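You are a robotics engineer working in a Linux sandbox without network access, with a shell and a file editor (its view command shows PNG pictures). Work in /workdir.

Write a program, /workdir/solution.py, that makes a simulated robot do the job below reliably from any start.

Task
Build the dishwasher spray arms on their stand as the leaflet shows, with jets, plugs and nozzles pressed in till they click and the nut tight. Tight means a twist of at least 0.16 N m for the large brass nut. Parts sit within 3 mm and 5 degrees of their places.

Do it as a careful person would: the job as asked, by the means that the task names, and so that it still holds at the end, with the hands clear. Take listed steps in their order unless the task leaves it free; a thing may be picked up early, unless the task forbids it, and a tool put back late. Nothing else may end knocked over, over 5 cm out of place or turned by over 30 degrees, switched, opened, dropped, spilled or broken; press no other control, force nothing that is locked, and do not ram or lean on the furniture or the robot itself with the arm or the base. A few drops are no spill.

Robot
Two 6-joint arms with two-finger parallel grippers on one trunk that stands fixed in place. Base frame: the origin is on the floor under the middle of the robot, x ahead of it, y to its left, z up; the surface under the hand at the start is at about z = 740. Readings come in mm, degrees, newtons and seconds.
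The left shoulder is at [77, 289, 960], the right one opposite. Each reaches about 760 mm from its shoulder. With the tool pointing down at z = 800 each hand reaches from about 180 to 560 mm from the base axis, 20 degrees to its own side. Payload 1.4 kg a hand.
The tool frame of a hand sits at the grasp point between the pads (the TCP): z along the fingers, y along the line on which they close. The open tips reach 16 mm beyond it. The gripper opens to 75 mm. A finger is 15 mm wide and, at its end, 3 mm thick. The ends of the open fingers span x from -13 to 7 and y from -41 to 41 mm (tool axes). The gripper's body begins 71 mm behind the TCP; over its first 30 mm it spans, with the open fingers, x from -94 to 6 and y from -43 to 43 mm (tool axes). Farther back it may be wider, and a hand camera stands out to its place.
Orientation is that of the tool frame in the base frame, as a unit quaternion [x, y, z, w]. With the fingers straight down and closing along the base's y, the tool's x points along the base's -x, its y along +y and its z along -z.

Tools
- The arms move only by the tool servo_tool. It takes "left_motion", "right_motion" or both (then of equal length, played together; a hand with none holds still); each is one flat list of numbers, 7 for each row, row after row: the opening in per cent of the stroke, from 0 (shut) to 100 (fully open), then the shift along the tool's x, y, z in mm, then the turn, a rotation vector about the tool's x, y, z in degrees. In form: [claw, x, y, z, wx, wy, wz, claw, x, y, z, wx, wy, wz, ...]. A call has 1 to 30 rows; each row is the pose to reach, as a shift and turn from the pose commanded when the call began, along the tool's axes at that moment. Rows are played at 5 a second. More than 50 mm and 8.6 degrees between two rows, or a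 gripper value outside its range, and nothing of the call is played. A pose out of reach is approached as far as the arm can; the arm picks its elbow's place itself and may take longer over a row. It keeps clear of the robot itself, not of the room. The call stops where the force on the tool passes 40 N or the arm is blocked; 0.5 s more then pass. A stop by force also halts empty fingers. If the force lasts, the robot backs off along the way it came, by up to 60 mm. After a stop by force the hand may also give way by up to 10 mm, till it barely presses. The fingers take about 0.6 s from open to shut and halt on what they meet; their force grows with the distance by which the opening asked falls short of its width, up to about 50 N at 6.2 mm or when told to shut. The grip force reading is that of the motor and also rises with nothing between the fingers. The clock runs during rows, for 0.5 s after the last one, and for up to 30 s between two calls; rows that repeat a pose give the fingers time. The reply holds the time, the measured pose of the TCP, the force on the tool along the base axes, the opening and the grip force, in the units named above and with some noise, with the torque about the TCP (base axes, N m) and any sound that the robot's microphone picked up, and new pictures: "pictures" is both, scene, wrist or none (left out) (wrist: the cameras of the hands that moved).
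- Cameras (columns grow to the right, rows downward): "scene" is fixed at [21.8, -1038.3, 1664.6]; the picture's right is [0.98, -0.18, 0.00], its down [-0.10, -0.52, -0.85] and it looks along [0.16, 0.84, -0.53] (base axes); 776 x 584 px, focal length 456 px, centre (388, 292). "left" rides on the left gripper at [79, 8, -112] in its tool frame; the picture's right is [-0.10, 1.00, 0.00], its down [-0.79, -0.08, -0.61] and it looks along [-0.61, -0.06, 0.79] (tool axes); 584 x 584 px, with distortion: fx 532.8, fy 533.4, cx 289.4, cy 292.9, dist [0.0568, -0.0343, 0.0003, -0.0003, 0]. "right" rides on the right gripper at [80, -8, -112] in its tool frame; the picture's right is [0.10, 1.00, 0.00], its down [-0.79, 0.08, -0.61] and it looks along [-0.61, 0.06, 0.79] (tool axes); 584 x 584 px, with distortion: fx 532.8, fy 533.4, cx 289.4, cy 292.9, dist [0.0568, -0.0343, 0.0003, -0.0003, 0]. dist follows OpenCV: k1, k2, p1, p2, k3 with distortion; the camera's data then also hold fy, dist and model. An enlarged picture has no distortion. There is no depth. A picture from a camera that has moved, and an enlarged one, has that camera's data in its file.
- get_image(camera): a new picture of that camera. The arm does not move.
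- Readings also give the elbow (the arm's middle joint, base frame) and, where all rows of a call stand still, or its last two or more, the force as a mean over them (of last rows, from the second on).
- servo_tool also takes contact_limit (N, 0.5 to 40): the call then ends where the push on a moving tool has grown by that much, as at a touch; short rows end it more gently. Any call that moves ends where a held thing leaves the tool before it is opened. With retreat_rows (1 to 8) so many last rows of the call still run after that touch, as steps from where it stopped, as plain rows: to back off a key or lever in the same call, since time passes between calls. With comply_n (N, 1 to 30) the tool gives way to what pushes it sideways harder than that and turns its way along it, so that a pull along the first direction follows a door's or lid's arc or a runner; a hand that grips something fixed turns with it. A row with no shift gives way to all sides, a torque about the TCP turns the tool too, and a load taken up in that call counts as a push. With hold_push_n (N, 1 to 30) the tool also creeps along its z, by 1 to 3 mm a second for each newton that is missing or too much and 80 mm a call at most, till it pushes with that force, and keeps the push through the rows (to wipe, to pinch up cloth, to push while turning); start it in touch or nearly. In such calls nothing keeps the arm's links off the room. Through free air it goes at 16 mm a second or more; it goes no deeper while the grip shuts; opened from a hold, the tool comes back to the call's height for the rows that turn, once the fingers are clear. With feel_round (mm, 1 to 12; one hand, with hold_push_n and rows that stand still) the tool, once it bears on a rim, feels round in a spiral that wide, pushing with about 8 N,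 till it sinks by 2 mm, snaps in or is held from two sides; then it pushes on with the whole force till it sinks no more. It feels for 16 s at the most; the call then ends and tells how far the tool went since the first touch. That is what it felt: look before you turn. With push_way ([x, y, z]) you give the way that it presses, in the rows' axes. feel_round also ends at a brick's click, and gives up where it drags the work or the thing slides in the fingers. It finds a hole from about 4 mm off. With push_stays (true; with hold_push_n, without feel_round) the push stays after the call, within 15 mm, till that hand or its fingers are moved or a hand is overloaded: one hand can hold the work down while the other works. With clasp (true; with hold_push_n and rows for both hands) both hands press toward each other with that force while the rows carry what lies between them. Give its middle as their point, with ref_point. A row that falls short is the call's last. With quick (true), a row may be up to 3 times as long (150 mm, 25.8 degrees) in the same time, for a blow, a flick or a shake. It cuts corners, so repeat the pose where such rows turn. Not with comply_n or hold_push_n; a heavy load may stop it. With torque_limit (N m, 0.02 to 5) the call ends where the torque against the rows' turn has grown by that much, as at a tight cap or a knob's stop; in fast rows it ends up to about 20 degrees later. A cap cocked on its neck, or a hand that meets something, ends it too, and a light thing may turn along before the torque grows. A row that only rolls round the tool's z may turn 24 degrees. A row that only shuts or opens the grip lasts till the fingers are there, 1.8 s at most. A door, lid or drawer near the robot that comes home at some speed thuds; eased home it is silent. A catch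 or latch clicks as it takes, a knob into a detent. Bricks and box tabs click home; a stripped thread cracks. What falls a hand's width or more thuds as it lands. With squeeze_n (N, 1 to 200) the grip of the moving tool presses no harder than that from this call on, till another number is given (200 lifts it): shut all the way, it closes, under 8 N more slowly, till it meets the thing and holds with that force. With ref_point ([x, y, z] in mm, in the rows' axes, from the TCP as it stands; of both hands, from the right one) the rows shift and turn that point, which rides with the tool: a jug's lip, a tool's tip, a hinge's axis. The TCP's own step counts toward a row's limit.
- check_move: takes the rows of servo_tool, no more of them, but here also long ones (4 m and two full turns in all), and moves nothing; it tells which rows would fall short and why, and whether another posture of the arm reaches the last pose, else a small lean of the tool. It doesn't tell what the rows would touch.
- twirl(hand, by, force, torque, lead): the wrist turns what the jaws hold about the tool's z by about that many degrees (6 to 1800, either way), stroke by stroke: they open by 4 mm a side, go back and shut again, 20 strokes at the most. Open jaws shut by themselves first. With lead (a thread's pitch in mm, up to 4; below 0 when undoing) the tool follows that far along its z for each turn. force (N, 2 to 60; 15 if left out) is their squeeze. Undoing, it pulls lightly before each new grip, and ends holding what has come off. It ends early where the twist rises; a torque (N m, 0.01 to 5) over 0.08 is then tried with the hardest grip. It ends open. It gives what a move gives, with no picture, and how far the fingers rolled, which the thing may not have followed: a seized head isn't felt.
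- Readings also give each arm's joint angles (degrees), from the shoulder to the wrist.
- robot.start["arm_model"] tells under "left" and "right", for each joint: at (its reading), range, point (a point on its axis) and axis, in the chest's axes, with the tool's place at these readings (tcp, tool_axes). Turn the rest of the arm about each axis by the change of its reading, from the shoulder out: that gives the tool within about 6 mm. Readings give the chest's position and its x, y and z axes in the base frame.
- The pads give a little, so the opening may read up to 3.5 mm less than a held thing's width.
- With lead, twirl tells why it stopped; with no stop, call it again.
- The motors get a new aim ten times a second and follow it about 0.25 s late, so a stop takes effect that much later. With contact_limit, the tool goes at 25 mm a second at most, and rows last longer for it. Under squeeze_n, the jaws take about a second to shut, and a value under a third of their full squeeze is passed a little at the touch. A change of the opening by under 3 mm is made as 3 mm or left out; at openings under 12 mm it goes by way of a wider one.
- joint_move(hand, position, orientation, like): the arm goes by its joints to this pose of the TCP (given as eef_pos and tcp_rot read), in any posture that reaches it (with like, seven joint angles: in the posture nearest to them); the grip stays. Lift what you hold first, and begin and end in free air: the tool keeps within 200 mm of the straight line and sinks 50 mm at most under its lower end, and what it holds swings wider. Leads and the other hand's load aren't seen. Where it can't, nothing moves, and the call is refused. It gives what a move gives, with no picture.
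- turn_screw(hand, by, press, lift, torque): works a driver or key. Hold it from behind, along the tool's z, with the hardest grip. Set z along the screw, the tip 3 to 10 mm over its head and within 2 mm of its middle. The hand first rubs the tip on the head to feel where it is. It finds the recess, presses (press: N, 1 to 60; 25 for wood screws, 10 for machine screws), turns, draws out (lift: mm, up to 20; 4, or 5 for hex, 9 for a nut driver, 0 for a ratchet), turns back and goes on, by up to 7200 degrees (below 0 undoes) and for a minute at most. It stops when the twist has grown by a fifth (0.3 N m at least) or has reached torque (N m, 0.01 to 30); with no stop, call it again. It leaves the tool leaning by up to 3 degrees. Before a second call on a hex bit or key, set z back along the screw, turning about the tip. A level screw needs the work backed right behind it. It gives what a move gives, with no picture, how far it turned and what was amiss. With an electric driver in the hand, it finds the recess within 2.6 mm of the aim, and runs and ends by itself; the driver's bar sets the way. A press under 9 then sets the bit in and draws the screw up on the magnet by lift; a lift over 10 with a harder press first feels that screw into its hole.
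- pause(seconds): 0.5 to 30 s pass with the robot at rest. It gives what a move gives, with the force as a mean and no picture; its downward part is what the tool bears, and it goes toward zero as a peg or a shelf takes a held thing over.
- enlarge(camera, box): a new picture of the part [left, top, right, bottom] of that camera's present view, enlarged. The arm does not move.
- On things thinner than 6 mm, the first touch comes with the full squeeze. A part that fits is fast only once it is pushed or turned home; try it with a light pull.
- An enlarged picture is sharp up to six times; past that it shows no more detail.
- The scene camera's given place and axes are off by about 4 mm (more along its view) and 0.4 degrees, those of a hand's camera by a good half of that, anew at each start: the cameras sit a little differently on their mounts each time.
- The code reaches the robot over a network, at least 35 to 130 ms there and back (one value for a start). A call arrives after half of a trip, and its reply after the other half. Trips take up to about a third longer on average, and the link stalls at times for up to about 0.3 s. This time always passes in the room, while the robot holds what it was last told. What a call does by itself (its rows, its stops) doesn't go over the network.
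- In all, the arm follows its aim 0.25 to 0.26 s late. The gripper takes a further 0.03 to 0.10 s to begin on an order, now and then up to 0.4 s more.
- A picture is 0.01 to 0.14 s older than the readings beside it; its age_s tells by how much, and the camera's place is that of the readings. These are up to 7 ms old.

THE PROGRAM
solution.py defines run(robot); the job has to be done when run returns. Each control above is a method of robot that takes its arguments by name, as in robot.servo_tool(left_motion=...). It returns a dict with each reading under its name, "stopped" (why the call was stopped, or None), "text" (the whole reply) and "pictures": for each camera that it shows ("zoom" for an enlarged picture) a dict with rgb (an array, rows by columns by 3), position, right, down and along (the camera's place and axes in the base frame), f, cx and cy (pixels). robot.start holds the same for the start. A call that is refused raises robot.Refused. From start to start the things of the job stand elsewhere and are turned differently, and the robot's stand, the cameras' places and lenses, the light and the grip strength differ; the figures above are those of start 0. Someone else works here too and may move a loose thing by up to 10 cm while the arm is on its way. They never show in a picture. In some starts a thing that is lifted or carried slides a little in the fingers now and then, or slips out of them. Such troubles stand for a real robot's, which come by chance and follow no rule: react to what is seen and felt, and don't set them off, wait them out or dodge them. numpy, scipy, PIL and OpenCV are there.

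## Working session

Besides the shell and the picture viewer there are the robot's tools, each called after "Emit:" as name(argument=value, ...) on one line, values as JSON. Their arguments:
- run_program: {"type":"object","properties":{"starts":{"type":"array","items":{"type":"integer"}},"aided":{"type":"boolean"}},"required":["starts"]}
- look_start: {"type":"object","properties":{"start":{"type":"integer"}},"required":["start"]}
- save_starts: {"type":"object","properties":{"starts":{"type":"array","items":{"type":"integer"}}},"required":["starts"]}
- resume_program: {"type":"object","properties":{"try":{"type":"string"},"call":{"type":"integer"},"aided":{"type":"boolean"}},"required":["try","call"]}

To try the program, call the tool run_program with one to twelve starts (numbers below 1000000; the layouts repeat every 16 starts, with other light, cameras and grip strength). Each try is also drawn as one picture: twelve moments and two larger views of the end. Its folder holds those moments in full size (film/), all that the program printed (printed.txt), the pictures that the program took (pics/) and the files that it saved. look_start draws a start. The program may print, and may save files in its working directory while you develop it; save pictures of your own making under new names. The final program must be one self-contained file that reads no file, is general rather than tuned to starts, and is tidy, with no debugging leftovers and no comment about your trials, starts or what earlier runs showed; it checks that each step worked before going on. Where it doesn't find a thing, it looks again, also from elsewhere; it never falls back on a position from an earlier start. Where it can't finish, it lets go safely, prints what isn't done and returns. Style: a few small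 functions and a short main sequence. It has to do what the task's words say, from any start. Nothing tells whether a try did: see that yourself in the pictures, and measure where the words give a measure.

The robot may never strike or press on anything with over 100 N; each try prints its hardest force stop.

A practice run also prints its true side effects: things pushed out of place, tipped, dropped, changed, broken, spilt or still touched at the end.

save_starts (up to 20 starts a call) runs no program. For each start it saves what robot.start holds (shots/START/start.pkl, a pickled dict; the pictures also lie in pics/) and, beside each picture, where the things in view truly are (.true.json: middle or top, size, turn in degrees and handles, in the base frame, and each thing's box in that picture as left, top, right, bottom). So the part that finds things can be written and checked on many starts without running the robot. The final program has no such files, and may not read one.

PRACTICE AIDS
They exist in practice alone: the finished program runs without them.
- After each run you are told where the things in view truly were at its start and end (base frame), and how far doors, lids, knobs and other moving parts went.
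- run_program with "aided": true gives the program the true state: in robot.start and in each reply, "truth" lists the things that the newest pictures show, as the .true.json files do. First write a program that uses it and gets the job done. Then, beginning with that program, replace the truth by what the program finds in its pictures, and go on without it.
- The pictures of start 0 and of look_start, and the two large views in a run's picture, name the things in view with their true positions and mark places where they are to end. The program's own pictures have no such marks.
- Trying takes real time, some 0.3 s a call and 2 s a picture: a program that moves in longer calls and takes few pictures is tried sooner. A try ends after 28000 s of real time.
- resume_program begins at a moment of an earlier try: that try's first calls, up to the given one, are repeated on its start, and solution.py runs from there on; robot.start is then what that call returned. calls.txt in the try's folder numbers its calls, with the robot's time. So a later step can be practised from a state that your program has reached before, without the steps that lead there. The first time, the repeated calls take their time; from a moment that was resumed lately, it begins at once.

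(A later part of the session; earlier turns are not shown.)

```bash
cd /workdir; cat src/h_handle.py src/w_main.py src/d_world.py src/z_dev.py src/x2.py; cat mk.sh ed.py
```

```text
# ---------------------------------------------------------------- taking things and laying them down

def refit(bench, hand, thing):
    """Measures a loose thing from close by, and forgets it if it is no longer there."""
    shape = thing.shape
    view = hand.close_up(carry(thing.T, block(1, 1, -1, 1) * min(shape.radius * 1.1 + 12, 60)))
    T, score = seek(view, shape, thing.T, 9, near(thing.T, (3, 3, 2), (3, 3, 3)))
    if score < 0.5 and shape.is_arm:     # one end may have come off its rest
        starts = [thing.T @ turn(1, pitch * DEG) for pitch in (-3, 0, 3)]
        T, score = max((fit([view], shape, S, near(S, (4, 4, 3), (5, 5, 5)), (6, 4, 3, 2, 1, 0.6, 0.4)) for S in starts), key=best_fit)
    elif score < 0.5:
        again, sure = recognise(view, shape, thing.place)
        if sure > max(score, 0.42) and between(again[:3, 2], thing.T[:3, 2]) < 15 * DEG and norm(again[:3, 3] - thing.place) < 9:
            T, score = frame(again[:3, 3], again[:3, 2], thing.T[:3, 0]), sure
    note('refit', shape.name, T[:3, 3], T[:3, 3] - thing.place, rotvec(T @ inverse(thing.T)) / DEG, score); show(view, (shape, T), text='refit %.2f' % score)  #D
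    if score < 0.4:
        bench.forget(thing)
        raise Trouble(f"the {shape.name} is not where it was")
    thing.T = T


def refit_load(hand, view=None):
    """Measures how the held thing sits in the fingers, and gives the picture with the thing masked."""
    load = hand.load
    if abs(hand.opening + 1.5 - width_held(load.shape, load.T)) > 4.5:
        raise Trouble(f"the {load.shape.name} is not held properly")
    view = view or hand.close_up(carry(hand.pose() @ load.T, block(1, 1, -1, 1) * min(load.shape.radius * 1.2 + 8, 45)))
    view.free[:] = 1
    start, spreads = view.tool @ load.T, ((2, 0.8, 2), (1, 4, 1), view.tool[:3, :3])
    fits = [seek(view, load.shape, start, 5, near(start, *spreads))]
    for x, z, tilt in ((0, 0, 0), (0, 0, 15), (0, 0, -15), (0, 3, 0), (3, 0, 0), (-3, 0, 0), (0, 6, 0)):
        if fits[-1][1] < 0.55:
            T = view.tool @ pose(load.place + (x, 0, z)) @ turn(1, tilt * DEG) @ pose(axes=load.T[:3, :3])
            fits.append(fit([view], load.shape, T, near(T, *spreads), (2.5, 1.5, 1, 0.6, 0.4, 0.3)))
    T, score = max(fits, key=best_fit)
    note('load', load.shape.name, carry(inverse(view.tool), T[:3, 3]), carry(inverse(view.tool), T[:3, 3]) - load.place, rotvec(inverse(view.tool) @ T @ inverse(load.T)) / DEG, score, len(fits), hand.opening); view.load = (load.shape, T)  #D
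    if score < 0.3:
        show(view, view.load, text='bad load %.2f' % score)  #D
        raise Trouble(f"the {load.shape.name} is not held properly")
    load.T = inverse(view.tool) @ T
    view.unmask(0.6)
    return view


def pick(bench, thing, grasp):
    hand = grasp.hand
    bench.travel(hand, hand.solve(up(thing.T @ inverse(grasp.held), 45)), grasp.gap)
    refit(bench, hand, thing)
    tool = thing.T @ inverse(grasp.held)
    hand.glide(up(tool, 16))
    hand.settle(up(tool, 16), PINCH, 1.4, UP, 3, tries=4)
    hand.glide(up(tool, 1.5), pace=6)
    left = hand.settle(tool, PINCH, 1.0, tool[:3, 1], 2, tries=4)
    hand.grip(0, 200)
    note('gripped', hand.name, left, hand.opening, (hand.pose() - tool)[:3, 3])  #D
    bench.forget(thing)
    hand.load, hand.taken = Thing(thing.shape, squared(thing.shape, inverse(hand.pose()) @ thing.T)), tool
    if abs(hand.opening + 1.5 - width_held(thing.shape, grasp.held)) > 4:
        hand.load = None
        hand.grip(grasp.gap)
    hand.slide(UP * 40)
    if not hand.load:
        raise Trouble(f"the fingers missed the {thing.shape.name}")
    v = refit_load(hand)
    show(v, v.load, text='load')  #D


def release(hand, spare=10):
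    """Opens the fingers and draws them back. Gives the thing as it was let go."""
    thing = hand.load
    gap, thing.T, hand.load = width_held(thing.shape, thing.T) + spare, hand.pose() @ thing.T, None
    hand.grip(gap)
    hand.withdraw()
    return thing


def set_down(bench, hand, tool, spare=10):
    bench.travel(hand, hand.solve(up(tool, 40)))
    hand.glide(up(tool, 1), pace=7)
    hand.settle(tool, PINCH, 2.0, tries=2)
    return release(hand, spare)


def lay_down(bench, grasp, tool):
    """Lays the held part down where the planned grasp would have put it, and finds it again."""
    hand, shape = grasp.hand, grasp.hand.load.shape
    planned = tool @ squared(shape, grasp.held)
    lowest = carry(planned, shape.cloud)[:, 2].min()
    tool = up(tool, max(lowest - carry(tool @ hand.load.T, shape.cloud)[:, 2].min(), -1))
    spot = bench.last_seen[shape] = set_down(bench, hand, tool, grasp.gap - width_held(shape, grasp.held)).place
    bench.identify(hand, [shape], spot)
    bench.anchor()


def fetch(bench, shape, goal):
    """Gets a thing into a hand so that it can be brought to the goal. Gives the hand and its pose there."""
    for _ in range(6):
        hand = bench.holder()
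        things = [] if hand else bench.search(shape)
        planner = Planner(bench, shape, goal)
        if not planner.onward:
            raise Trouble(f"the place of the {shape.name} is out of reach")
        if hand:
            cost, tool = planner.setting(hand, hand.load.T)
            lean = np.arctan2(*-hand.load.T[[0, 2], 2]) / DEG
            note('setting', hand.name, cost, lean)  #D
            if cost < np.inf and min(goal.leans) - 14 < lean < max(goal.leans) + 14 and not hand.load.badly_held:
                return hand, tool
            _, grasp, tool = planner.detour(hand.load, [Grasp(0, hand, hand.load.T, width_held(shape, hand.load.T) + 8)])
        else:
            grasp, thing = min(((planner.direct(thing), thing) for thing in things), key=lambda way: way[0].cost)
            tool, best = None, grasp.cost - 1.5
            note('direct', shape.name, thing.place, grasp.cost, grasp.hand and grasp.hand.name)  #D
            for other in sorted(things, key=lambda thing: norm(thing.place - goal.T[:3, 3])) * (shape in PARTS):
                if best > 3.5 + 6 * (tool is not None) and (way := planner.detour(other))[0] < best:
                    (best, grasp, tool), thing = way, other
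                    note('detour', thing.place, best, grasp.cost, grasp.hand.name, tool[:3, 3])  #D
            if grasp.hand is None:
                for other in bench.loose(shape, *PARTS):    # look again at it and at what is in the way
                    if norm(other.place - thing.place) < 70:
                        bench.forget(other)
                raise Trouble(f"no way was found to take the {shape.name}")
            pick(bench, thing, grasp)
        if tool is not None:
            lay_down(bench, grasp, tool)
        elif hand:
            raise Trouble(f"no place was found for the {shape.name}")
    raise Trouble(f"the {shape.name} could not be turned the right way")


# ---------------------------------------------------------------- the job

def recover(bench):
    """After a step that went wrong: gets the hands clear and brings what is known up to date."""
    for hand in bench.hands:
        if hand.load and hand.opening < 4:
            bench.last_seen[hand.load.shape], hand.load = flat(hand.where(PINCH)) + UP * TABLE, None
        if bench.room(hand).clearance(hand.q) < 10:
            with contextlib.suppress(Trouble):
                hand.slide(UP * 35)
    if bench.stand:
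        with contextlib.suppress(Trouble):
            find_stand(bench)


def persist(bench, step, *arguments):
    """Does a step; tries it again, a few times, if it goes wrong."""
    for attempts_left in range(4, -1, -1):
        try:
            if attempts_left < 4:
                recover(bench)
            return step(bench, *arguments)
        except Trouble as trouble:
            print(f"Trouble: {trouble}.")
            note('TROUBLE', trouble); count_trouble()  #D
            if not attempts_left:
                raise


def clear_hands(bench):
    """Puts back what is still held, and takes the hands away."""
    for hand in bench.hands:
        if hand.load:
            set_down(bench, hand, hand.taken)
    for hand in bench.hands:
        bench.park(hand)


STEPS = [("calibrating at the leaflet", find_leaflet), ("finding the parts", Bench.survey),
         ("drawing the stand within reach", draw_nearer),
         ("the lower ring", thread, RING), ("the wash arm", thread, WASH_ARM),
         *[(f"jet {n + 1}", press_in, JET) for n in range(6)], *[(f"plug {n + 1}", press_in, PLUG) for n in range(2)],
         ("the spacer", thread, SPACER), ("the rinse arm", thread, RINSE_ARM),
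         *[(f"nozzle {n + 1}", press_in, NOZZLE) for n in range(4)], ("lining up the arms", line_up),
         ("the upper ring", thread, RING), ("the nut", set_nut), ("tightening the nut", tighten),
         ("lining up the arms again", line_up), ("clearing the hands", clear_hands)]


# ---------------------------------------------------------------- keeping clear of things

class Thing:
    def __init__(self, shape, T):
        self.shape, self.T = shape, T
        self.view, self.badly_held = None, False

    @property
    def place(self):
        return self.T[:3, 3]

    def top_at(self, points):
        """The height of the thing's top over these points; zero beside it."""
        heights, local = np.zeros(len(points)), carry(inverse(self.T), points)
        for to_solid, half, rounding in self.shape.solids:
            inside = norm(np.maximum(abs(carry(to_solid, local)) - half, 0)[:, :2]) <= rounding
            heights = np.maximum(heights, inside * (self.place[2] - to_solid[2, 3] + half[2]))
        return heights

    def balls(self):
        """Balls (x, y, z, radius) that stand for the thing while it is carried."""
        radius = (self.shape.top - self.shape.bottom) / 2
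        if self.shape.is_arm:
            return np.array([(x, 0, 0, radius + 4) for x in np.arange(-1, 1.01, 0.125) * self.shape.radius])
        return np.array([(0, 0, self.shape.bottom + radius, max(radius, self.shape.radius))])


FINGER_BALLS = np.array([(x, thick / 2, z, thick / 2) for z, thick, count in (
    (14.5, 3, 3), (9, 4, 4), (3, 5, 4), (-5, 7, 5), (-15, 10, 5), (-28, 16, 5), (-43, 22, 4), (-58, 28, 4))
    for x in np.linspace(z - 20.5 + thick * 0.7, 7 - thick / 2, count)])
BODY_BALLS = np.array([(x, y, -83, 16) for x in (-82, -57, -32, -7) for y in (-31, -10, 10, 31)]
                      + [(x, y, -122, 32) for x in (-70, -20) for y in (-22, 22)] + [(-44, 0, -166, 45), (35, 0, -125, 24)])
WAYS_OUT = unit([way for way in itertools.product((-1, 0, 1), (-1, 0, 1), (0, 1)) if any(way)])


def held_balls(load):
    balls = load.balls()
    return np.column_stack([carry(load.T, balls[:, :3]), balls[:, 3]])


def hand_balls(hand, gap, load=None):
    balls = [(FINGER_BALLS + (0, gap / 2, 0, 0)) * (1, side, 1, 1) for side in (-1, 1)]
    balls += [BODY_BALLS, [(84, 8 * hand.side, -118, 26)]]
    return np.vstack(balls + ([held_balls(load)] if load else []))


class Room:
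    """The distances between a hand and some things, the table among them."""

    def __init__(self, things, hand, gap=None, load=None):
        self.hand, self.balls = hand, hand_balls(hand, hand.gap if gap is None else gap, load)
        solids = [(to_solid @ inverse(thing.T), *rest) for thing in things for to_solid, *rest in thing.shape.solids]
        self.poses, self.halves, self.roundings = (np.array(column) for column in zip(*solids))
        self.spans = norm(self.halves) + self.roundings

    def gaps(self, q):
        frames = links(self.hand.base, q)
        elbow, wrist = frames[2][:3, 3], frames[3][:3, 3]
        points = np.vstack([carry(frames[6], self.balls[:, :3]), wrist, 0.7 * wrist + 0.3 * elbow, 0.4 * wrist + 0.6 * elbow])
        middle = carry(frames[6], (0, 0, -60))
        near = norm(self.poses[:, :3, :3] @ middle + self.poses[:, :3, 3]) < self.spans + 260
        poses = self.poses[near]
        local = abs(poses[:, :3, :3] @ points.T + poses[:, :3, 3:]) - self.halves[near, :, None]
        side = np.hypot(*np.maximum(local[:, :2], 0).transpose(1, 0, 2)) - self.roundings[near, None]
        distance = np.hypot(np.maximum(side, 0), np.maximum(local[:, 2], 0)) + np.minimum(np.maximum(side, local[:, 2]), 0)
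        return (distance - np.r_[self.balls[:, 3], 45, 45, 45]).min(1)

    def clearance(self, *path):
        return min(self.gaps(q).min() for q in path)

    def cost(self, T, heights=(0, 18, 45), least=0.0):
        """How awkward it is for the tool to come straight down to this pose."""
        path = []
        for height in heights:
            path.append(self.hand.solve(up(T, height), 3 * DEG))
            if path[-1] is None:
                return np.inf
        crowding = 0
        for q in path:
            gaps = self.gaps(q)
            if gaps.min() < least:
                return np.inf
            crowding = max(crowding, np.sum(np.exp(-gaps / 2)))
        return crowding + max(self.hand.strain(q) for q in path)

    def escape(self, q, margin):
        """A path on which the hand gets clear of what is near it."""
        path = [q]
        while len(path) < 12 and self.clearance(path[-1]) < margin:
            steps = [(way[2], self.hand.solve(pose(way * 10) @ self.hand.pose(path[-1]), -2 * DEG)) for way in WAYS_OUT]
            steps = [(-min(self.clearance(q), margin + 4) - 2 * rise, q) for rise, q in steps if q is not None]
            if not steps:
                break
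            path.append(min(steps, key=cheapest)[1])
        return path

    def route(self, start, goal, margin=14):
        """A path between two postures that goes up as far as it must."""
        hand, leaving, coming = self.hand, self.escape(start, margin + 3), self.escape(goal, margin + 3)[::-1]
        start, goal = leaving[-1], coming[0]
        margin = min(margin, self.clearance(start, goal) - 1.5)

        def clear(a, b):
            tools = [hand.pose(q) for q in (a, b)]
            count = int(max(norm(tools[0][:3, 3] - tools[1][:3, 3]) / 18, abs(a - b).max() / (5 * DEG))) + 1
            return all(self.clearance(q) > margin for q in np.linspace(a, b, count + 1)[1:])

        def raised(q):
            T, back = hand.pose(q), -heading(q[0])
            lifts = [hand.solve(pose(UP * up + back * out) @ T)
                     for up, out in ((30, 0), (60, 0), (50, 40), (100, 30), (100, 90), (150, 90), (60, 140), (190, 170))]
            lifts += [q - np.eye(6)[1] * angle * DEG for angle in (10, 25)]
            return [q] + [lift for lift in lifts if lift is not None and clear(q, lift)]

        pairs = [(start, goal)] if clear(start, goal) else itertools.product(raised(start), raised(goal))
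        for a, b in sorted(pairs, key=lambda pair: abs(np.diff([start, *pair, goal], axis=0)).max(1).sum()):
            if clear(a, b):
                rising = [] if a is start else hand.sweep(a, start, 25)[:-2]
                across = hand.sweep(goal, a) if b is goal else hand.sweep(b, a)[:-2] + hand.sweep(goal, b, 25)
                return leaving[1:] + rising + across + coming[1:]
        raise Trouble(f"the {hand.name} arm finds no clear way")


def slab(name, T, x, y, low, high):
    return Thing(Shape(name, None, [block(x, y, low, high)]), T)
# ---------------------------------------------------------------- development only
import os, re, time, signal, pickle
np.set_printoptions(precision=2, suppress=True, linewidth=220)
LOG = []
_T0 = time.time()
_state = {}
def note(*a):
    with open('notes.txt', 'a') as f:
        print('[%d %.0fs]' % (len(LOG), time.time() - _T0), *[np.round(x, 2) if isinstance(x, (float, np.floating)) else x for x in a], file=f)
def startno():
    m = re.search(r'start(\d+)', os.getcwd()); return int(m.group(1)) if m else -1
class Rec:
    def __init__(s, robot, limit):
        s.r = robot; s.start = robot.start; s.Refused = robot.Refused
        def boom(*a): raise KeyboardInterrupt('watchdog')
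        signal.signal(signal.SIGALRM, boom); signal.alarm(limit)
    def __getattr__(s, n):
        def f(**k):
            o = getattr(s.r, n)(**k)
            LOG.append((n, k, {a: b for a, b in o.items() if a != 'pictures'}))
            if o.get('stopped'): note('STOP', o['stopped'])
            for line in o['text'].split('\n'):
                if n == 'servo_tool' and not re.match(r'stops so|time_s|left_|right_|chest|head pan|left joints|right joints', line): note('TEXT', line)
            return o
        return f
    def save(s):
        pickle.dump(LOG, open('log.pkl', 'wb'))
def keep(view, tag=''):
    os.makedirs('views', exist_ok=True)
    k = _state['n'] = _state.get('n', 0) + 1
    cv2.imwrite('views/%03d.png' % k, view.rgb[..., ::-1])
    pickle.dump(dict({a: b for a, b in view.__dict__.items() if a in ('opening', 'focal', 'centre', 'read', 'tool', 'camera', 'eye')}, tag=tag, name=view.hand.name, call=len(LOG)), open('views/%03d.pkl' % k, 'wb'))
    return view
def loadview(f):
    v = View.__new__(View); v.__dict__.update(pickle.load(open(f[:-4] + '.pkl', 'rb'))); v.rgb = cv2.imread(f[:-4] + '.png')[..., ::-1].copy()
    v.smooth = cv2.GaussianBlur(np.float32(v.rgb), (0, 0), 0.8)
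    v.free = np.ones(v.rgb.shape[:2], np.uint8)
    for part, side in itertools.product((FINGER, FINGER_ROOT, PALM), (-1, 1)):
        v.fill(v.free, carry(v.tool, (part + (0, v.opening / 2, 0)) * (1, side, 1)), 0)
    return v

def draw(v, shape, T, im=None, col=(255, 0, 255)):
    im = v.rgb.copy() if im is None else im
    p, n, k = edge_points(v, shape, T)
    for x in v.pixels(carry(T, p)):
        if abs(x).max() < 5000: cv2.circle(im, tuple(int(c * 8) for c in x), 10, col, -1, cv2.LINE_AA, 3)
    return im

def show(v, *pairs, text=''):
    im = v.rgb.copy()
    for sh, T in pairs: draw(v, sh, T, im)
    keep(v, [(sh.name, T) for sh, T in pairs])
    cv2.putText(im, '%d c%d %s' % (_state['n'], len(LOG) + _state.get('base', 0), text), (5, 22), 0, 0.7, (255, 0, 0), 2)
    cv2.imwrite('views/%03d.jpg' % _state['n'], im[..., ::-1])
def truth(key=''):
    for n, k, o in LOG[::-1]:
        if n in ('get_image', 'enlarge'):
            return [t for t in o.get('truth', []) if re.search(key, t['name']) and 'board' not in t['name'] and t['centre'][2] > 700]
def tr(key):
    note('TRUTH', *['%s %s y%d t%d;' % (t['name'].split()[-2][:4] + t['name'].split()[-1], [int(x) for x in t['centre']], t['yaw'], t['tilt']) for t in truth(key)])
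class _P(pickle.Pickler):
    def persistent_id(s, o):
        if isinstance(o, Rec) or type(o).__name__ == 'FakeRobot': return 'robot'
        if isinstance(o, Shape):
            for k, v in globals().items():
                if v is o: return k
        if isinstance(o, type) and globals().get(o.__name__) is o and o.__name__ != 'Rec': return o.__name__
def checkpoint(job, name):
    call = len(LOG) + _state.get('base', 0)
    with open('cp_%s.pkl' % name, 'wb') as f: _P(f).dump((job, call))
    note('CHECKPOINT', name, 'call', call)
def restore(robot, f):
    class U(pickle.Unpickler):
        def persistent_load(s, k): return robot if k == 'robot' else globals()[k]
    job, _state['base'] = U(open(f, 'rb')).load()
    return job
def count_trouble():
    _state['troubles'] = _state.get('troubles', 0) + 1
    if _state['troubles'] > TROUBLES: raise KeyboardInterrupt('too many troubles')
def run(robot):
    rb = Rec(robot, LIMIT)
    try:
        if RESUME:
            bench, first = restore(rb, RESUME)
            for hand in bench.hands:
                hand.take(rb.start)
        else:
            bench, first = Bench(rb), 0
        for index, (name, *step) in enumerate(STEPS):
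            if index < first or index >= LAST or index in SKIP: continue
            note('=====', index, name, 'cpu', int(time.process_time()))
            try:
                persist(bench, *step)
            except Trouble:
                if step[0] not in (press_in, line_up): raise
                note('GIVEN UP', name); persist(bench, clear_hands)
            checkpoint((bench, index + 1), '%02d' % (index + 1))
        note('DONE')
    except (Exception, KeyboardInterrupt) as e:
        import traceback; note('FAILED', traceback.format_exc()[-900:])
    signal.alarm(0)
    pickle.dump([(n, {a: b for a, b in k.items()}, {a: b for a, b in o.items() if a != 'text'}) for n, k, o in LOG], open('log.pkl', 'wb'))
#!/bin/bash
cd /workdir; cat src/[a-w]_*.py src/z_dev.py $(for x in "$@"; do echo src/$x.py; done) > solution.py; python -m py_compile solution.py
def sub(f,a,b,n=1):
    f='/workdir/src/'+f+'.py'
    s=open(f).read(); assert s.count(a)>=1,(f,a); open(f,'w').write(s.replace(a,b) if n==0 else s.replace(a,b,n))
def span(f,a,b,new):
    f='/workdir/src/'+f+'.py'
    s=open(f).read(); i=s.index(a); j=s.index(b,i+1) if b else len(s); open(f,'w').write(s[:i]+new+s[j:])
```

```bash
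cd /workdir; cat src/c_fit.py; cat q2b.py; cat ps.py
```

```text
# ---------------------------------------------------------------- things in pictures

def circle(radius, height, x=0.0, count=36):
    angles = np.arange(count) * 2 * np.pi / count
    return np.column_stack([x + radius * np.cos(angles), radius * np.sin(angles), np.full(count, float(height))])


def turned(*profile):
    return np.vstack([circle(radius, height) for radius, height in profile])


def block(x, y, low, high, middle=0.0):
    return np.array(list(itertools.product((-x, x), (middle - y, middle + y), (low, high))), float)


def solid(body):
    """A body as a box or a cylinder: (inverse pose, half sizes, radius of the upright edges)."""
    low, high = body.min(0), body.max(0)
    rounding = 0 if len(body) == 8 else (high - low)[0] / 2
    return pose(-(low + high) / 2), (high - low) / 2 - (rounding, rounding, 0), rounding


class Shape:
    """A thing's looks: convex bodies, of which the first `coloured` have its colour, and rims.

    A rim is a loop of points, whether it faces up or down, and "hole" if it is darker inside.
    """

    def __init__(self, name, colour, bodies, rims=(), coloured=9, width=None, holes=(), inserts=(), weight=0.0):
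        self.name, self.colour, self.bodies, self.rims = name, colour, bodies, list(rims)
        self.holes, self.inserts, self.is_arm = holes, inserts, bool(holes or inserts)
        self.coloured, self.weight = coloured if colour else 0, weight
        self.cloud = np.vstack(bodies)
        self.radius = norm(self.cloud[:, :2]).max()
        self.bottom, self.top = np.sort(np.vstack(bodies[:2])[:, 2])[[0, -1]]      # leaving out what is pressed in
        self.width = width or 2 * self.radius
        self.solids = [solid(body) for body in bodies]


COLOURS = {"blue": (218, 26, 0.2), "red": (4, 12, 0.3), "warm": (42, 26, 0.42), "yellow": (52, 18, 0.36),
           "orange": (26, 20, 0.3), "brass": (48, 17, 0.3), "green": (128, 36, 0.13), "teal": (185, 28, 0.12)}


def tint(rgb, colour):
    """How well pixels match a colour (hue, its tolerance, least saturation), from 0 to 1."""
    hue, tolerance, least = COLOURS[colour]
    hsv = cv2.cvtColor(np.float32(rgb) + 2, cv2.COLOR_RGB2HSV)
    off = abs((hsv[..., 0] - hue + 180) % 360 - 180)
    saturation = hsv[..., 1] * hsv[..., 2] / (hsv[..., 2] + 8)
    return np.clip(0.5 + np.minimum((saturation / least - 1) * 2, (1 - off / tolerance) * 2), 0, 1)


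def edge_points(view, shape, T):
    """Points (in the thing's frame) of the edges that should show, their outward normals, and their kinds."""
    hulls = [body[cv2.convexHull(np.float32(view.pixels(carry(T, body))), returnPoints=False).ravel()]
             for body in (view.trimmed(T, body) for body in shape.bodies)]
    eye, scale = carry(inverse(T), view.eye), view.scale(T[:3, 3])
    loops = [(hull, 0, "outline" if i < shape.coloured else "any") for i, hull in enumerate(hulls)]
    loops += [rim for rim in shape.rims if rim[1] * unit(eye - rim[0].mean(0))[2] > 0.12]
    points, normals, kinds = [], [], []
    for loop, facing, kind in loops:
        loop = view.trimmed(T, np.vstack([loop, loop[:1]]))
        corners = view.pixels(carry(T, loop))
        sides = np.diff(corners, axis=0)
        way = np.r_[0, np.cumsum(norm(sides))]
        stops = np.linspace(0, way[-1], int(np.clip(way[-1] / max(scale, 3), 10, 900)), endpoint=False) + 1e-3
        spots = np.column_stack([np.interp(stops, way, c) for c in loop.T])
        pixels = view.pixels(carry(T, spots))
        outward = unit(sides[np.searchsorted(way, stops) - 1] @ [[0, -1], [1, 0]])
        outward *= np.sign(np.sum(outward * (pixels - pixels.mean(0))))
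        shown = np.nonzero(sample(view.free, pixels, cv2.INTER_NEAREST))[0]
        spots, pixels, outward = (values[shown[::len(shown) // 120 + 1]] for values in (spots, pixels, outward))
        seen = np.ones(len(spots), bool)
        for hull, body in zip(hulls, shape.bodies):
            above = (body[:, 2].min() + body[:, 2].max()) / 2 - loop[:, 2].mean()
            if len(spots) and (facing * above > 0 if facing else above > -11):
                polygon = np.float32(view.pixels(carry(T, hull)))
                seen &= [cv2.pointPolygonTest(polygon, tuple(p), False) < 0 for p in pixels + outward * (1 + 0.2 * scale)]
        points.append(spots[seen])
        normals.append(outward[seen])
        kinds += [kind] * seen.sum()
    return np.vstack(points), np.vstack(normals), np.array(kinds)


def find_edges(view, pixels, normals, kinds, colour, reach, least):
    """How far off along its normal each edge really is, and how clear it is (nan where it is hidden)."""
    step = max(reach / 12, 0.5)
    offsets = np.arange(-15, 16) * step
    grid = pixels[:, None] + normals[:, None] * offsets[:, None]
    along = normals[:, None, ::-1] * (1, -1) * max(step, 1)
    strip = np.mean([sample(view.smooth, grid + along * k) for k in (-2, -1, 0, 1, 2)], axis=0)
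    free = sample(view.free, grid, cv2.INTER_NEAREST) > 0
    slope = (strip[:, 4:] + strip[:, 3:-1] - strip[:, 1:-3] - strip[:, :-4]) / 2
    strength = norm(slope)
    gate = np.where((kinds == "hole")[:, None], slope.sum(2) > 0, 1.0)
    if colour:
        match = np.pad(tint(strip, colour), ((0, 0), (2, 2)), "edge")
        gate = np.where((kinds == "outline")[:, None], np.clip(match[:, :-8] - match[:, 8:], least, 1), gate)
    peak = (strength[:, 1:-1] >= strength[:, :-2]) & (strength[:, 1:-1] > strength[:, 2:])
    clear = (gate * strength / (strength + 25))[:, 1:-1] * peak * (free[:, :-6] & free[:, 6:])
    index = np.argmax(clear * np.exp(-0.7 * (offsets[3:-3] / reach) ** 2), axis=1)
    rows = np.arange(len(index))
    a, b, c = (strength[rows, index + k] for k in range(3))
    shift = offsets[3:-3][index] + step * np.clip(0.5 * (c - a) / np.maximum(2 * b - a - c, 1e-6), -0.5, 0.5)
    return shift, np.where(free[:, 12] & free[:, 18], clear[rows, index], np.nan)


def clearness(view, shape, T, reach):
    """How clearly there are edges within this reach of where a pose puts them."""
    points, normals, kinds = edge_points(view, shape, T)
    if len(points) < 8:
        return 0
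    _, clear = find_edges(view, view.pixels(carry(T, points)), normals, kinds, shape.colour, reach * view.scale(T[:3, 3]), 0)
    return np.nansum(clear) / (np.isfinite(clear).sum() + 30)


def fit(views, shape, T, prior, reaches=(3, 2, 1, 0.6, 0.4)):
    """Moves a pose till the thing's edges lie on those of the pictures.

    `prior` gives further errors for a pose. Returns the pose and the share of the edges that were found.
    """
    score = 0
    for reach in reaches:
        found = []
        for view in views:
            points, normals, kinds = edge_points(view, shape, T)
            if len(points) < 8:
                return T, 0.0
            pixels, scale = view.pixels(carry(T, points)), view.scale(T[:3, 3])
            shift, clear = find_edges(view, pixels, normals, kinds, shape.colour, max(reach * scale, 2),
                                      0.6 if reach < 1 else 0.25 if reach < 2 else 0)
            use = clear > 0.15
            noise = np.hypot(0.2 * reach * scale, 0.5)
            found.append((view, points[use], normals[use] / noise, (pixels + normals * shift[:, None])[use],
                          clear[use], np.isfinite(clear).sum()))

        def misses(T):
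            return np.concatenate([np.sum((view.pixels(carry(T, points)) - pixels) * normals, 1)
                                   for view, points, normals, pixels, _, _ in found])

        clear = np.concatenate([f[4] for f in found])
        if len(clear) < 8:
            return T, 0.0
        for robust in (0.2, 1, 1):
            weights = np.sqrt(clear / (1 + robust * misses(T) ** 2))
            errors = np.array([np.r_[misses(S) * weights, prior(S)] for S in [T] + [T @ nudge for nudge in NUDGES]])
            J = (errors[1:] - errors[0]).T / 1e-3
            T = T @ twist(-np.linalg.solve(J.T @ J + np.diag([0.01] * 3 + [1] * 3), J.T @ errors[0]))
        score = np.sum(np.minimum(clear * 2.5, 1) * np.exp(-0.25 * misses(T) ** 2)) / max(sum(f[5] for f in found), 25)
    return T, score


def seek(view, shape, T, reach, prior):
    """Like fit, but first tries all shifts across the line of sight, up to this reach."""
    points, normals, _ = edge_points(view, shape, T)
    if len(points) < 8:
        return T, 0.0
    step, steps = reach / 24, np.arange(-24, 25)
    axes = frame(view.eye, T[:3, 3] - view.eye)[:3, :2]
    shifts = np.dstack(np.meshgrid(steps, steps)).reshape(-1, 2) * step @ axes.T
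    pixels = view.pixels(carry(T, points) + shifts[:, None])
    blur = max(step * view.scale(T[:3, 3]) * 0.8, 1)
    image = cv2.GaussianBlur(view.smooth, (0, 0), blur) * blur / 3
    across, down = (sample(cv2.Sobel(image, -1, *order), pixels) for order in ((1, 0), (0, 1)))
    a, b = normals[:, :1], normals[:, 1:]
    strength = np.maximum(norm(across * a + down * b) - norm(down * a - across * b), 0) * sample(view.free, pixels, cv2.INTER_NEAREST)
    total = np.float32(np.mean(strength / (strength + 14), axis=1)).reshape(len(steps), -1)
    peaks = (total * (total == cv2.dilate(total, np.ones((5, 5))))).ravel()
    fits = [fit([view], shape, pose(shifts[i]) @ T, prior, (max(3 * step, 1.2), 1, 0.6, 0.4, 0.3))
            for i in np.argsort(-peaks)[:3] if peaks[i] >= 0.75 * peaks.max()]
    return max(fits, key=best_fit)


def near(T0, shift, tilt, axes=np.eye(3)):
    """A prior that keeps a pose near T0, with these spreads (mm, degrees) along the given axes."""
    def errors(T):
        R = T[:3, :3] @ T0[:3, :3].T
        spin = np.array([R[2, 1] - R[1, 2], R[0, 2] - R[2, 0], R[1, 0] - R[0, 1]]) / 2
        return np.r_[(T[:3, 3] - T0[:3, 3]) @ axes / shift, spin @ axes / DEG / tilt]
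    return errors


def colour_mask(view, colour):
    return (tint(view.smooth, colour) > 0.5) & (view.free > 0)


def recognise(view, shape, point):
    """The pose of a small part that lies about here, whichever way up, and how well it fits."""
    if not shape.colour:
        starts = [pose(point) @ turn(axis, tilt * DEG) for axis, tilt in ((0, 0), (0, 18), (0, -18), (1, 18), (1, -18))]
        T, score = max((fit([view], shape, T, near(T, (5, 5, 4), (9, 9, 9))) for T in starts), key=best_fit)
        mouth, face = (np.median(sample(view.smooth, view.pixels(carry(T, circle(*at))))) for at in ((8.05, 4.5), (13, 5)))
        return T, score * (mouth > 0.68 * face)     # an arm's hub has a wider bore than a ring
    small, free = (cv2.resize(np.float32(image), None, None, 0.25, 0.25, cv2.INTER_AREA) for image in (view.smooth, view.free))
    colour = tint(small, shape.colour) * np.clip(small.max(2) / 60 - 0.6, 0, 1) * free
    reach = int((shape.radius + 14) * view.scale(point) / 4)

    def contrast(T, window):
        """How much more colour there is within the outline than around it, at best, and the pose for that."""
        inside = np.zeros((2 * reach + 1,) * 2, np.float32)
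        for body in shape.bodies:
            corners = (view.pixels(carry(T, body)) - view.pixels(T[:3, 3])) / 4 + reach
            cv2.fillConvexPoly(inside, cv2.convexHull(np.int32(corners * 8)), 1, shift=3)
        around = cv2.dilate(inside, np.ones((9, 9))) - inside
        answer = cv2.filter2D(colour, -1, inside / inside.sum() - 0.8 * around / around.sum(), borderType=cv2.BORDER_CONSTANT)
        _, best, _, pixel = cv2.minMaxLoc(answer * view.disc(T[:3, 3], window)[2::4, 2::4])
        return pose(view.on_plane(np.array(pixel) * 4 + 1.5, T[2, 3]), T[:3, :3]), max(best, 0)

    starts = [contrast(pose(point) @ turn(2, yaw * DEG) @ turn(1, tilt * DEG), 18)
              for tilt, yaws in ((0, [0]), (180, [0]), (90, range(0, 360, 24)), (60, range(0, 360, 40))) for yaw in yaws]
    starts = [T for T, answer in starts[:2] + sorted(starts[2:], key=best_fit)[-5:] if answer > 0.25]
    priors = [near(T, (3, 3, 3), (15, 15, 15)) for T in starts]
    rough = [(*fit([view], shape, T, prior, (2, 1.4, 1)), prior) for T, prior in zip(starts, priors)]
    fits = [fit([view], shape, T, prior, (1, 0.6, 0.4)) for T, _, prior in sorted(rough, key=best_fit)[-3:]]
    fits = [(T, score * contrast(T, 0.6)[1] ** 0.5 * (0.8 if shape is NUT and T[2, 2] < 0 else 1)) for T, score in fits]
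    return max(fits, key=best_fit, default=(pose(point), 0))


def best_fit(found):
    return found[1]


NUDGES = [twist(v) for v in np.eye(6) * 1e-3]


def push_fit(name, colour, head, stem, length, mark):
    bodies = [turned((head, -6), (head, 4), (head - 1.5, 6)),
              turned((stem, -6), (stem, -4.7 - length), (stem - 1, -6 - length))]
    rims = [(circle(head - 1.48, 6), 1, "any"), (circle(head, -6), -1, "any"), (circle(stem - 1, -6 - length), -1, "any")]
    return Shape(name, colour, bodies, rims + [(circle(mark, 6.2), 1, "any")] * (mark > 0))


def sleeve(name, colour, radius, half):
    body = turned((radius - 0.4, -half), (radius, 0.4 - half), (radius, half - 0.4), (radius - 0.4, half))
    rims = [(circle(r, way * z), way, "any") for r, z in ((7.45, half - 0.72), (radius - 0.3, half)) for way in (-1, 1)]
    return Shape(name, colour, [body], rims)


def spray_arm(name, colour, length, width, half, hub, weight, holes):
    """Holes are (place along the bar, radius, the part that belongs there)."""
    holes = [(way * x, radius, part) for x, radius, part in holes for way in (-1, 1)]
    face = half - 4
    rims = [(circle(radius, face, x), 1, "hole") for x, radius, _ in holes]
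    rims += [(circle(hub, half), 1, "any"), (circle(9, half), 1, "hole"),
             (block(length / 2, width / 2, face, face)[[0, 2, 6, 4]], 1, "any")]
    bodies = [block(length / 2, width / 2, -half, face), turned((hub, -half), (hub, half))]
    return Shape(name, colour, bodies, rims, 1, 2 * hub, [(np.array([x, 0, face]), part) for x, _, part in holes], weight=weight)


def filled(arm, hole, part):
    """The looks of a spray arm with one more part in it."""
    rims = [(loop + hole + UP * 6, 1, kind) for loop, facing, kind in part.rims if facing > 0]
    return Shape(arm.name, arm.colour, arm.bodies + [part.bodies[0] + hole + UP * 6], arm.rims + rims, 1, arm.width,
                 [entry for entry in arm.holes if entry[0][0] != hole[0]], [*arm.inserts, (hole, part)])


def colours_shown(view, arm, T):
    """For each part in a spray arm, how much of its top shows in its colour where this pose puts it."""
    tops = [(view.pixels(carry(T, hole + circle(part.radius - 3, 12))), part.colour) for hole, part in arm.inserts]
    return [tint(sample(view.smooth, pixels[None]), colour).mean() for pixels, colour in tops]


def board(name, bars):
    """Bars are (place across the board, length, the holes' radius, the holes' places)."""
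    rims = [(circle(radius, 20, x) + (0, y, 0), 1, "hole") for y, _, radius, places in bars for x in places]
    bodies = [block(100, 95, 0, 8)] + [block(length / 2, 12, 8, 20, y) for y, length, _, _ in bars]
    return Shape(name, None, bodies, rims + [(body[[1, 3, 7, 5]], 1, "any") for body in bodies])


JET = push_fit("blue jet", "blue", 7.99, 4, 9, 2.98)
PLUG = push_fit("red plug", "red", 10.99, 6, 9, 0)
NOZZLE = push_fit("yellow nozzle", "yellow", 7.03, 3, 8, 1.5)
SPACER = sleeve("orange spacer", "orange", 13.97, 15)
RING = sleeve("white ring", None, 17.97, 5)
NUT = Shape("brass nut", "brass", [turned((15.6, -3.45), (15.6, 7.5)), turned((11.45, -7.5), (11.45, -3.45))],
            [(circle(5.32, 7.5), 1, "hole"), (circle(15.5, 7.5), 1, "any")], width=32)
SPINDLE = Shape("spindle", None, [turned((6.93, 40), (6.93, 127.2)), turned((6.93, 127.2), (4.5, 129.6)),
                                  turned((3.8, 129.6), (3.8, 144), (3, 145))], [(circle(3, 145), 1, "any")])
STAND = Shape("stand", "teal", [turned((77.7, 0), (77.7, 12), (75.7, 14)), turned((20, 20), (20, 40)), *SPINDLE.bodies],
              [(circle(20, 40), 1, "any"), (circle(26, 14.5), 1, "any")], 1)
WASH_ARM = spray_arm("steel wash arm", None, 300, 34, 11, 20, 2.3,
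                     [(42, 4.5, JET), (74, 4.5, JET), (106, 4.5, JET), (136, 6.5, PLUG)])
RINSE_ARM = spray_arm("green rinse arm", "green", 270, 21.85, 8, 16, 0.6, [(60, 3.6, NOZZLE), (120, 3.6, NOZZLE)])
JET_BOARD = board("jet board", [(-59, 82, 6.8, (-25, 25)), (1, 122, 4.8, (-45, 0, 45)), (61, 122, 4.8, (-45, 0, 45))])
NOZZLE_BOARD = board("nozzle board", [(61, 166, 3.7, (-67.5, -22.5, 22.5, 67.5))])
REST = Shape("arm rest", None, [block(155, 50, 0, 8)] + [block(3, 48, 8, 14) + (x, 0, 0) for x in (-90, 90)])
PUSH_FITS = (JET, PLUG, NOZZLE)
PARTS = (*PUSH_FITS, SPACER, NUT, RING)
exec(open('dl.py').read())
def nosnap(run,most=6,want=None):
    d=glob.glob('runs/%s*'%run)[0]; fs=sorted(glob.glob(d+'/views/*.pkl')); out=[]
    for a,b in zip(fs,fs[1:]):
        ta,tb=pickle.load(open(a,'rb')),pickle.load(open(b,'rb'))
        if tb['tag']==[] and not isinstance(ta['tag'],str) and len(ta['tag'])==2:
            (pn,P),(an,A)=ta['tag']; v=loadview(b[:-4]+'.png')
            
            if want and want not in pn: continue
            part={s.name:s for s in PUSH_FITS}[pn]; arm={s.name:s for s in (WASH_ARM,RINSE_ARM)}[an]
            held=inverse(ta['tool'])@P
            free=v.free.copy(); v.free[:]=1
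            T,s=fit([v],part,v.tool@held,near(v.tool@held,(2,.8,2),(1,4,1),v.tool[:3,:3]),(2.5,1.5,1,.6,.4,.3))
            v.free=free; v.hide(part,T,0.6)
            hole=min(arm.holes,key=lambda h:norm(carry(A,h[0])-P[:3,3]))[0]
            best=None
            for tilt in (3,6,9,12):
              for depth in (3,8):
                R=A@turn(1,np.sign(hole[0])*tilt*DEG)
                S=pose(carry(T,UP*(part.bottom+depth))-carry(R,hole))@R
                x=seek(v,arm,S,4,near(S,(3,3,4),(4,4,3),S[:3,:3]))
                if best is None or x[1]>best[1]: best=x
            S,sc=best; rel=inverse(S)@T
            print(run,tb['call'],pn[:4],hole[0],'tip',carry(rel,UP*part.bottom)-hole,'rel tilt',rel[:2,2]/DEG,'slip',(inverse(v.tool)@T-held)[:3,3],'bar',(inverse(A)@S)[:2,2]/DEG,round(s,2),round(sc,2))
            im=draw(v,part,T); draw(v,arm,S,im); cv2.putText(im,'%s c%d'%(run[-2:],tb['call']),(5,22),0,.8,(255,0,0),2); out.append(im)
            if len(out)>=most: break
    return out
ims=[]
for r,m,w in [x.split(':') for x in sys.argv[1:]]: ims+=nosnap(r,int(m),w)
tile(ims,4,490)
import glob,re,sys
for f in sorted(glob.glob('runs/%s*/notes.txt'%sys.argv[1])):
    step=''; out=[]; n=0; last=None; hand='?'
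    for l in open(f):
        m=re.search(r'===== \d+ (\w+)',l)
        if m: step=m.group(1); out.append('|')
        if ' setting ' in l: hand=l.split()[3][0]
        if 'landing' in l: n+=1; last=l.split()[-2:]
        if ' push 7' in l: out.append('%s%s%d(%.1f,%.0f)'%(step[0],hand.upper(),n,float(last[0]),float(last[1]))); n=0
        if 'cannot be brought' in l and 'TROUBLE' in l: out.append('%s%s-X'%(step[0],hand.upper())); n=0
        if 'snap' in l: out.append('*')
    print(f[9:16],''.join(out).strip('|'))
```

```bash
cd /workdir; timeout 300 python q2b.py 040_start58:4:noz 040_start60:4:noz 040_start63:4:noz 040_start67:4:noz 2>&1 | cut -c1-200; python ps.py 040; cat dry.py | head -70
```

```text
040_start58 910 yell 60 tip [2.17 1.43 0.52] rel tilt [-2.83  3.76] slip [ 0.02  0.02 -0.05] bar [ 7.19 -3.69] 0.75 0.38
040_start58 975 yell 120 tip [-0.28  4.88 -4.79] rel tilt [-1.54  7.7 ] slip [-0.39  0.15  0.61] bar [ 6.64 -4.89] 0.75 0.17
040_start58 1000 yell 120 tip [-1.86  2.51  0.59] rel tilt [-5.83 -1.26] slip [-0.18  0.09  0.19] bar [10.79  3.8 ] 0.76 0.68
040_start58 1038 yell 120 tip [ 0.66 -0.11 -6.15] rel tilt [-9.83  1.92] slip [ 0.08  0.01 -0.18] bar [14.13  0.86] 0.78 0.75
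040_start60 828 yell -120 tip [-5.59 -3.25  0.68] rel tilt [4.13 4.03] slip [-0.09 -0.05  0.01] bar [-9.99 -4.15] 0.77 0.81
040_start60 852 yell -120 tip [-5.71  0.43  0.22] rel tilt [5.31 2.83] slip [ 0.2  -0.   -0.32] bar [-8.79 -3.34] 0.78 0.79
040_start60 889 yell -120 tip [-4.74 -4.57 -0.35] rel tilt [6.81 3.6 ] slip [ 0.07 -0.03 -0.25] bar [-8.78 -3.38] 0.77 0.76
040_start60 909 yell -120 tip [-4.87 -1.43 -0.  ] rel tilt [5.93 1.45] slip [-0.02 -0.02 -0.04] bar [-10.31  -2.27] 0.8 0.76
040_start63 582 yell 60 tip [ 0.38  2.59 -4.43] rel tilt [ 0.65 -3.45] slip [ 0.05 -0.   -0.14] bar [5.1  1.17] 0.83 0.26
040_start63 678 yell -120 tip [-3.37  9.17 -3.66] rel tilt [ 8.04 -3.67] slip [-0.08  0.01  0.19] bar [-13.59   1.59] 0.86 0.72
040_start63 698 yell -120 tip [-2.85 -4.72 -2.03] rel tilt [ 7.43 -2.64] slip [ 0.13  0.03 -0.28] bar [-11.22  -0.06] 0.81 0.83
040_start63 735 yell -120 tip [-3.16 -1.19 -2.75] rel tilt [ 8.16 -4.53] slip [-0.12  0.02  0.3 ] bar [-13.77   0.48] 0.88 0.11
040_start67 541 yell 120 tip [3.93 6.46 1.88] rel tilt [-6.93  1.1 ] slip [ 0.21  0.06 -0.51] bar [11.77  1.92] 0.72 0.83
040_start67 560 yell 120 tip [ 3.06 -6.87 -0.07] rel tilt [-4.41 -0.7 ] slip [ 0.04 -0.06  0.  ] bar [10.35  1.96] 0.76 0.83
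040_start67 589 yell 120 tip [ 2.31 -0.62  1.33] rel tilt [-5.39 -0.97] slip [ 0.29  0.03 -0.58] bar [10.48  3.06] 0.7 0.76
040_start67 607 yell 120 tip [2.9  0.66 0.58] rel tilt [-7.5  -1.22] slip [ 0.17  0.   -0.37] bar [11.71  2.07] 0.73 0.73
start56 jL3(0.5,4)jL2(0.4,2)*|jL2(0.5,4)*|jL2(0.3,3)*|jL7(0.6,3)*
start57 jL5(0.2,2)*|jL2(0.3,4)jL3(0.2,4)jL2(0.3,4)*|jL2(0.4,4)*|jL2(0.4,5)*|jL4(0.3,3)*|jL4(0.5,2)*|pL3(0.4,3)pL3(0.2,2)|pL3(0.1,3)*|||nR2(0.4,3)nR4(0.5,3)nR3(0.2,2)nR3(0.3,4)nL5(0.5,4)*|nR2(0.2,5)*|nR5(0.4,2)nR-X
start58 jL3(0.5,2)jL-XjL3(0.2,4)jL-XjL2(0.5,3)jL-XjL3(0.3,1)jL-XjL2(0.2,4)jL-X|jR3(0.5,1)jR3(0.3,3)jL3(0.2,4)*|jL3(0.3,4)*|jL3(0.5,2)*|jL3(0.2,1)jL4(0.4,3)*|jL4(0.3,4)*|pL2(0.2,5)*|pL3(0.4,3)*|||nL2(0.2,4)nL3(0.4,4)*|nR6(0.3,4)nR4(0.3,1)nR3(0.2,4)nR-X
start59 jL2(0.3,3)jL-XjL2(0.4,4)jL-XjL2(0.5,4)jL-XjL3(0.2,4)jL-XjL2(0.3,3)jL-X|jL3(0.2,4)*
start60 jR2(0.3,5)*|jR3(0.4,3)*|jR2(0.1,4)*|jL4(0.5,3)*|jL2(0.1,3)*|jL4(0.3,4)*|pL3(0.5,1)*|pL3(0.5,4)pL2(0.5,4)pL5(0.1,4)pL2(0.3,2)pL3(0.2,4)pL2(0.4,3)pL4(0.2,3)pL2(0.5,5)pL3(0.5,1)pL2(0.1,3)|||nR4(0.2,2)nR4(0.2,3)nR3(0.5,4)nR3(0.2,3)nR3(0.4,3)nR4(0.3,3)nR3(0.4,3)nR3(0.4,3)
start61 jL2(0.4,4)*|jL2(0.2,4)*|jL3(0.2,3)*|jL2(0.3,5)*|jL4(0.5,4)*|jR3(0.3,3)*|pL4(0.6,2)pL3(0.2,1)|pL2(0.4,3)pL2(0.1,5)
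start62 jL2(0.2,4)*|jL3(0.0,2)*
start63 jL3(0.1,1)*|jL2(0.4,4)*|jR3(0.3,4)*|jL5(0.1,3)*|jL3(0.2,2)*|jL6(0.5,3)*|pL4(0.3,3)*|pL2(0.5,4)*|||nR2(0.1,5)nR2(0.2,4)*|nR2(0.3,5)*|nR2(0.3,5)nR3(0.4,3)nR3(0.1,3)nR2(0.1,3)nR3(0.2,3)nR2(0.4,5)nR4(0.1,3)nR4(0.5,2)|nR3(0.3,4)nR3(0.3,2)nR2(0.1,4)nR3(0.3,4)nR4(0.4,3)
start64 jL4(0.4,2)*|jL3(0.2,3)*|jL3(0.3,4)*|jR3(0.2,4)*|jR4(0.4,2)jR4(0.4,4)jR3(0.2,3)jR5(0.3,3)jR3(0.4,-1)|jR2(0.1,5)*|pL2(0.4,6)*|pL3(0.2,4)pL3(0.4,2)
start65 
start66 jL5(0.2,3)*|jL2(0.3,4)*|jL3(0.4,3)*|jL4(0.2,4)*|jL5(0.5,4)*|jL2(0.2,5)jL-XjL-XjL-XjL-XjL3(0.4,0)*
start67 jL5(0.3,4)*|jL2(0.5,5)*|jL2(0.1,4)*|jL4(0.2,3)*|jL3(0.1,3)*|jL2(0.1,4)*|pL4(0.4,2)*|pL3(0.1,4)*|||nL2(0.2,5)nL3(0.1,2)nL2(0.5,5)nL3(0.1,2)nL4(0.2,3)nL3(0.2,3)
exec(open("/workdir/dl.py").read())
import traceback
OUT=[]; VERB=len(sys.argv)>2 and sys.argv[-1]=='v'
def note(*a):
    if VERB and a[0] not in('gripped','landing','push','stroke','entered','down','nut down'): print('  ',*[np.round(x,2) if isinstance(x,(float,np.floating)) else x for x in a],flush=True)
    if a[0] in ('TROUBLE',): OUT.append('!'+str(a[1]))
def show(*a,**k): pass
def keep(v,*a): return v
def count_trouble(): pass
def tr(*a): pass
def truth(*a): return []
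N=collections.Counter()
class V:
    load=None
    def __init__(s,h): s.hand=h
    def hide(s,*a): pass
def play(s,aims,**k):
    N['calls']+=1; s.aim=aims[-1]; s.opening=s.gap if s.gap>0 else getattr(s,'w',13)
    if k: raise Stopped('torque')
def setq(s,q): s.read=q-s.offsets-s.bend(q-s.offsets,s.slack)
def follow(s,path,**k):
    if any(q is None for q in path): raise Trouble('cannot reach (follow) '+traceback.extract_stack()[-3].name)
    setq(s,path[-1]); play(s,[s.read],**k)
def settle(s,T,*a,**k): follow(s,[s.solve(T,-3*DEG)]); return 0
def sink(s,p,d): s.slide(-UP*d); s.sounds='snap'
Hand.play=play; Hand.follow=follow; Hand.settle=settle; Hand.sink=sink; Hand.push=lambda s,p,f,t=0,**k:s.slide(unit(f)*t) if t else None
Hand.picture=Hand.close_up=lambda s,*a:V(s)
def refit(b,h,t): pass
_route=Room.route
def route(s,a,b,*k):
    try: return _route(s,a,b,*k)
    except Trouble: print('ROUTE',a/DEG,b/DEG,s.clearance(a),s.clearance(b)); raise
Room.route=route
def refit_load(h,v=None): return V(h)
_pick=pick
def pick(b,t,g):
    note('pick',t.place,g.hand.name,(t.T@inverse(g.held))[:3,2],[bearing(a.T[:3,0])/DEG for a in b.arms()]); g.hand.w=width_held(t.shape,g.held); N['pick']+=1; OUT.append(g.hand.name[0].upper()+'%.1f'%g.cost); _pick(b,t,g)
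_rel=release
def release(h,*a): h.last=_rel(h,*a); return h.last
def identify(s,h,shapes,spot):
    T=h.last.T; ax=T[:3,2]; T=pose(T[:3,3]) if abs(ax[2])>.9 else frame(T[:3,3],flat(ax),UP); s.things.append(Thing(shapes[0],up(T,s.floor(T[None,:3,3])[0]-carry(T,shapes[0].cloud)[:,2].min()))); OUT.append('>'); N['stage']+=1
Bench.identify=identify
def search(s,shape):
    if not s.loose(shape): raise Trouble('none '+shape.name)
    return s.loose(shape)
Bench.search=search
def spindle_end(b,h): return b.stand.place.copy()
def fit(views,shape,T,*a): return T,1
seek=fit
def find_angles(b,v): N['swing']+=1; OUT.append('~')
def find_stand(b): pass
def measure(h,arm,hole,level,sp): return level
def measure_nut(b,h,m): return m,m[2]-TABLE-135.5
rng=np.random.default_rng(0)
for d in sorted(sum([glob.glob('runs/%s'%x) for x in sys.argv[1].split(',')],[])):
    b=restore(FakeRobot(),glob.glob(d+'/cp_surveyed.pkl')[0]) if os.path.exists(d+'/cp_surveyed.pkl') else restore(FakeRobot(),d+'/cp_02.pkl')[0]
    b.stand=b.loose(STAND)[0]; b.home=b.stand.place.copy(); b.anchor()
    for t in b.loose(*PARTS):
        t.badly_held=False
        if not b.unclaimed(t.place[None])[0]: b.things.remove(t)
    for t in b.things:
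        if not hasattr(t.shape,'solids'): t.shape.solids=[solid(x) for x in t.shape.bodies]
    for t in b.loose(RING,NUT):
        if t.place[2]<742: b.things.remove(t)
    for t in pickle.load(open(d+'/things.pkl','rb')) if os.path.exists(d+'/things.pkl') else []:
        sh=shapeof(t)
        if sh and all(norm(p.place-t['centre'])>14 for p in b.loose(*PARTS)): b.things.append(Thing(sh,pose(t['centre'])@turn(2,t['yaw']*DEG)@turn(1,t['tilt']*DEG)@pose((0,0,-(sh.top+sh.bottom)/2))))
    N.clear(); t0=time.process_time(); line=[]
    for name,*step in STEPS[2:]:
        OUT.clear(); t1=time.process_time()
```

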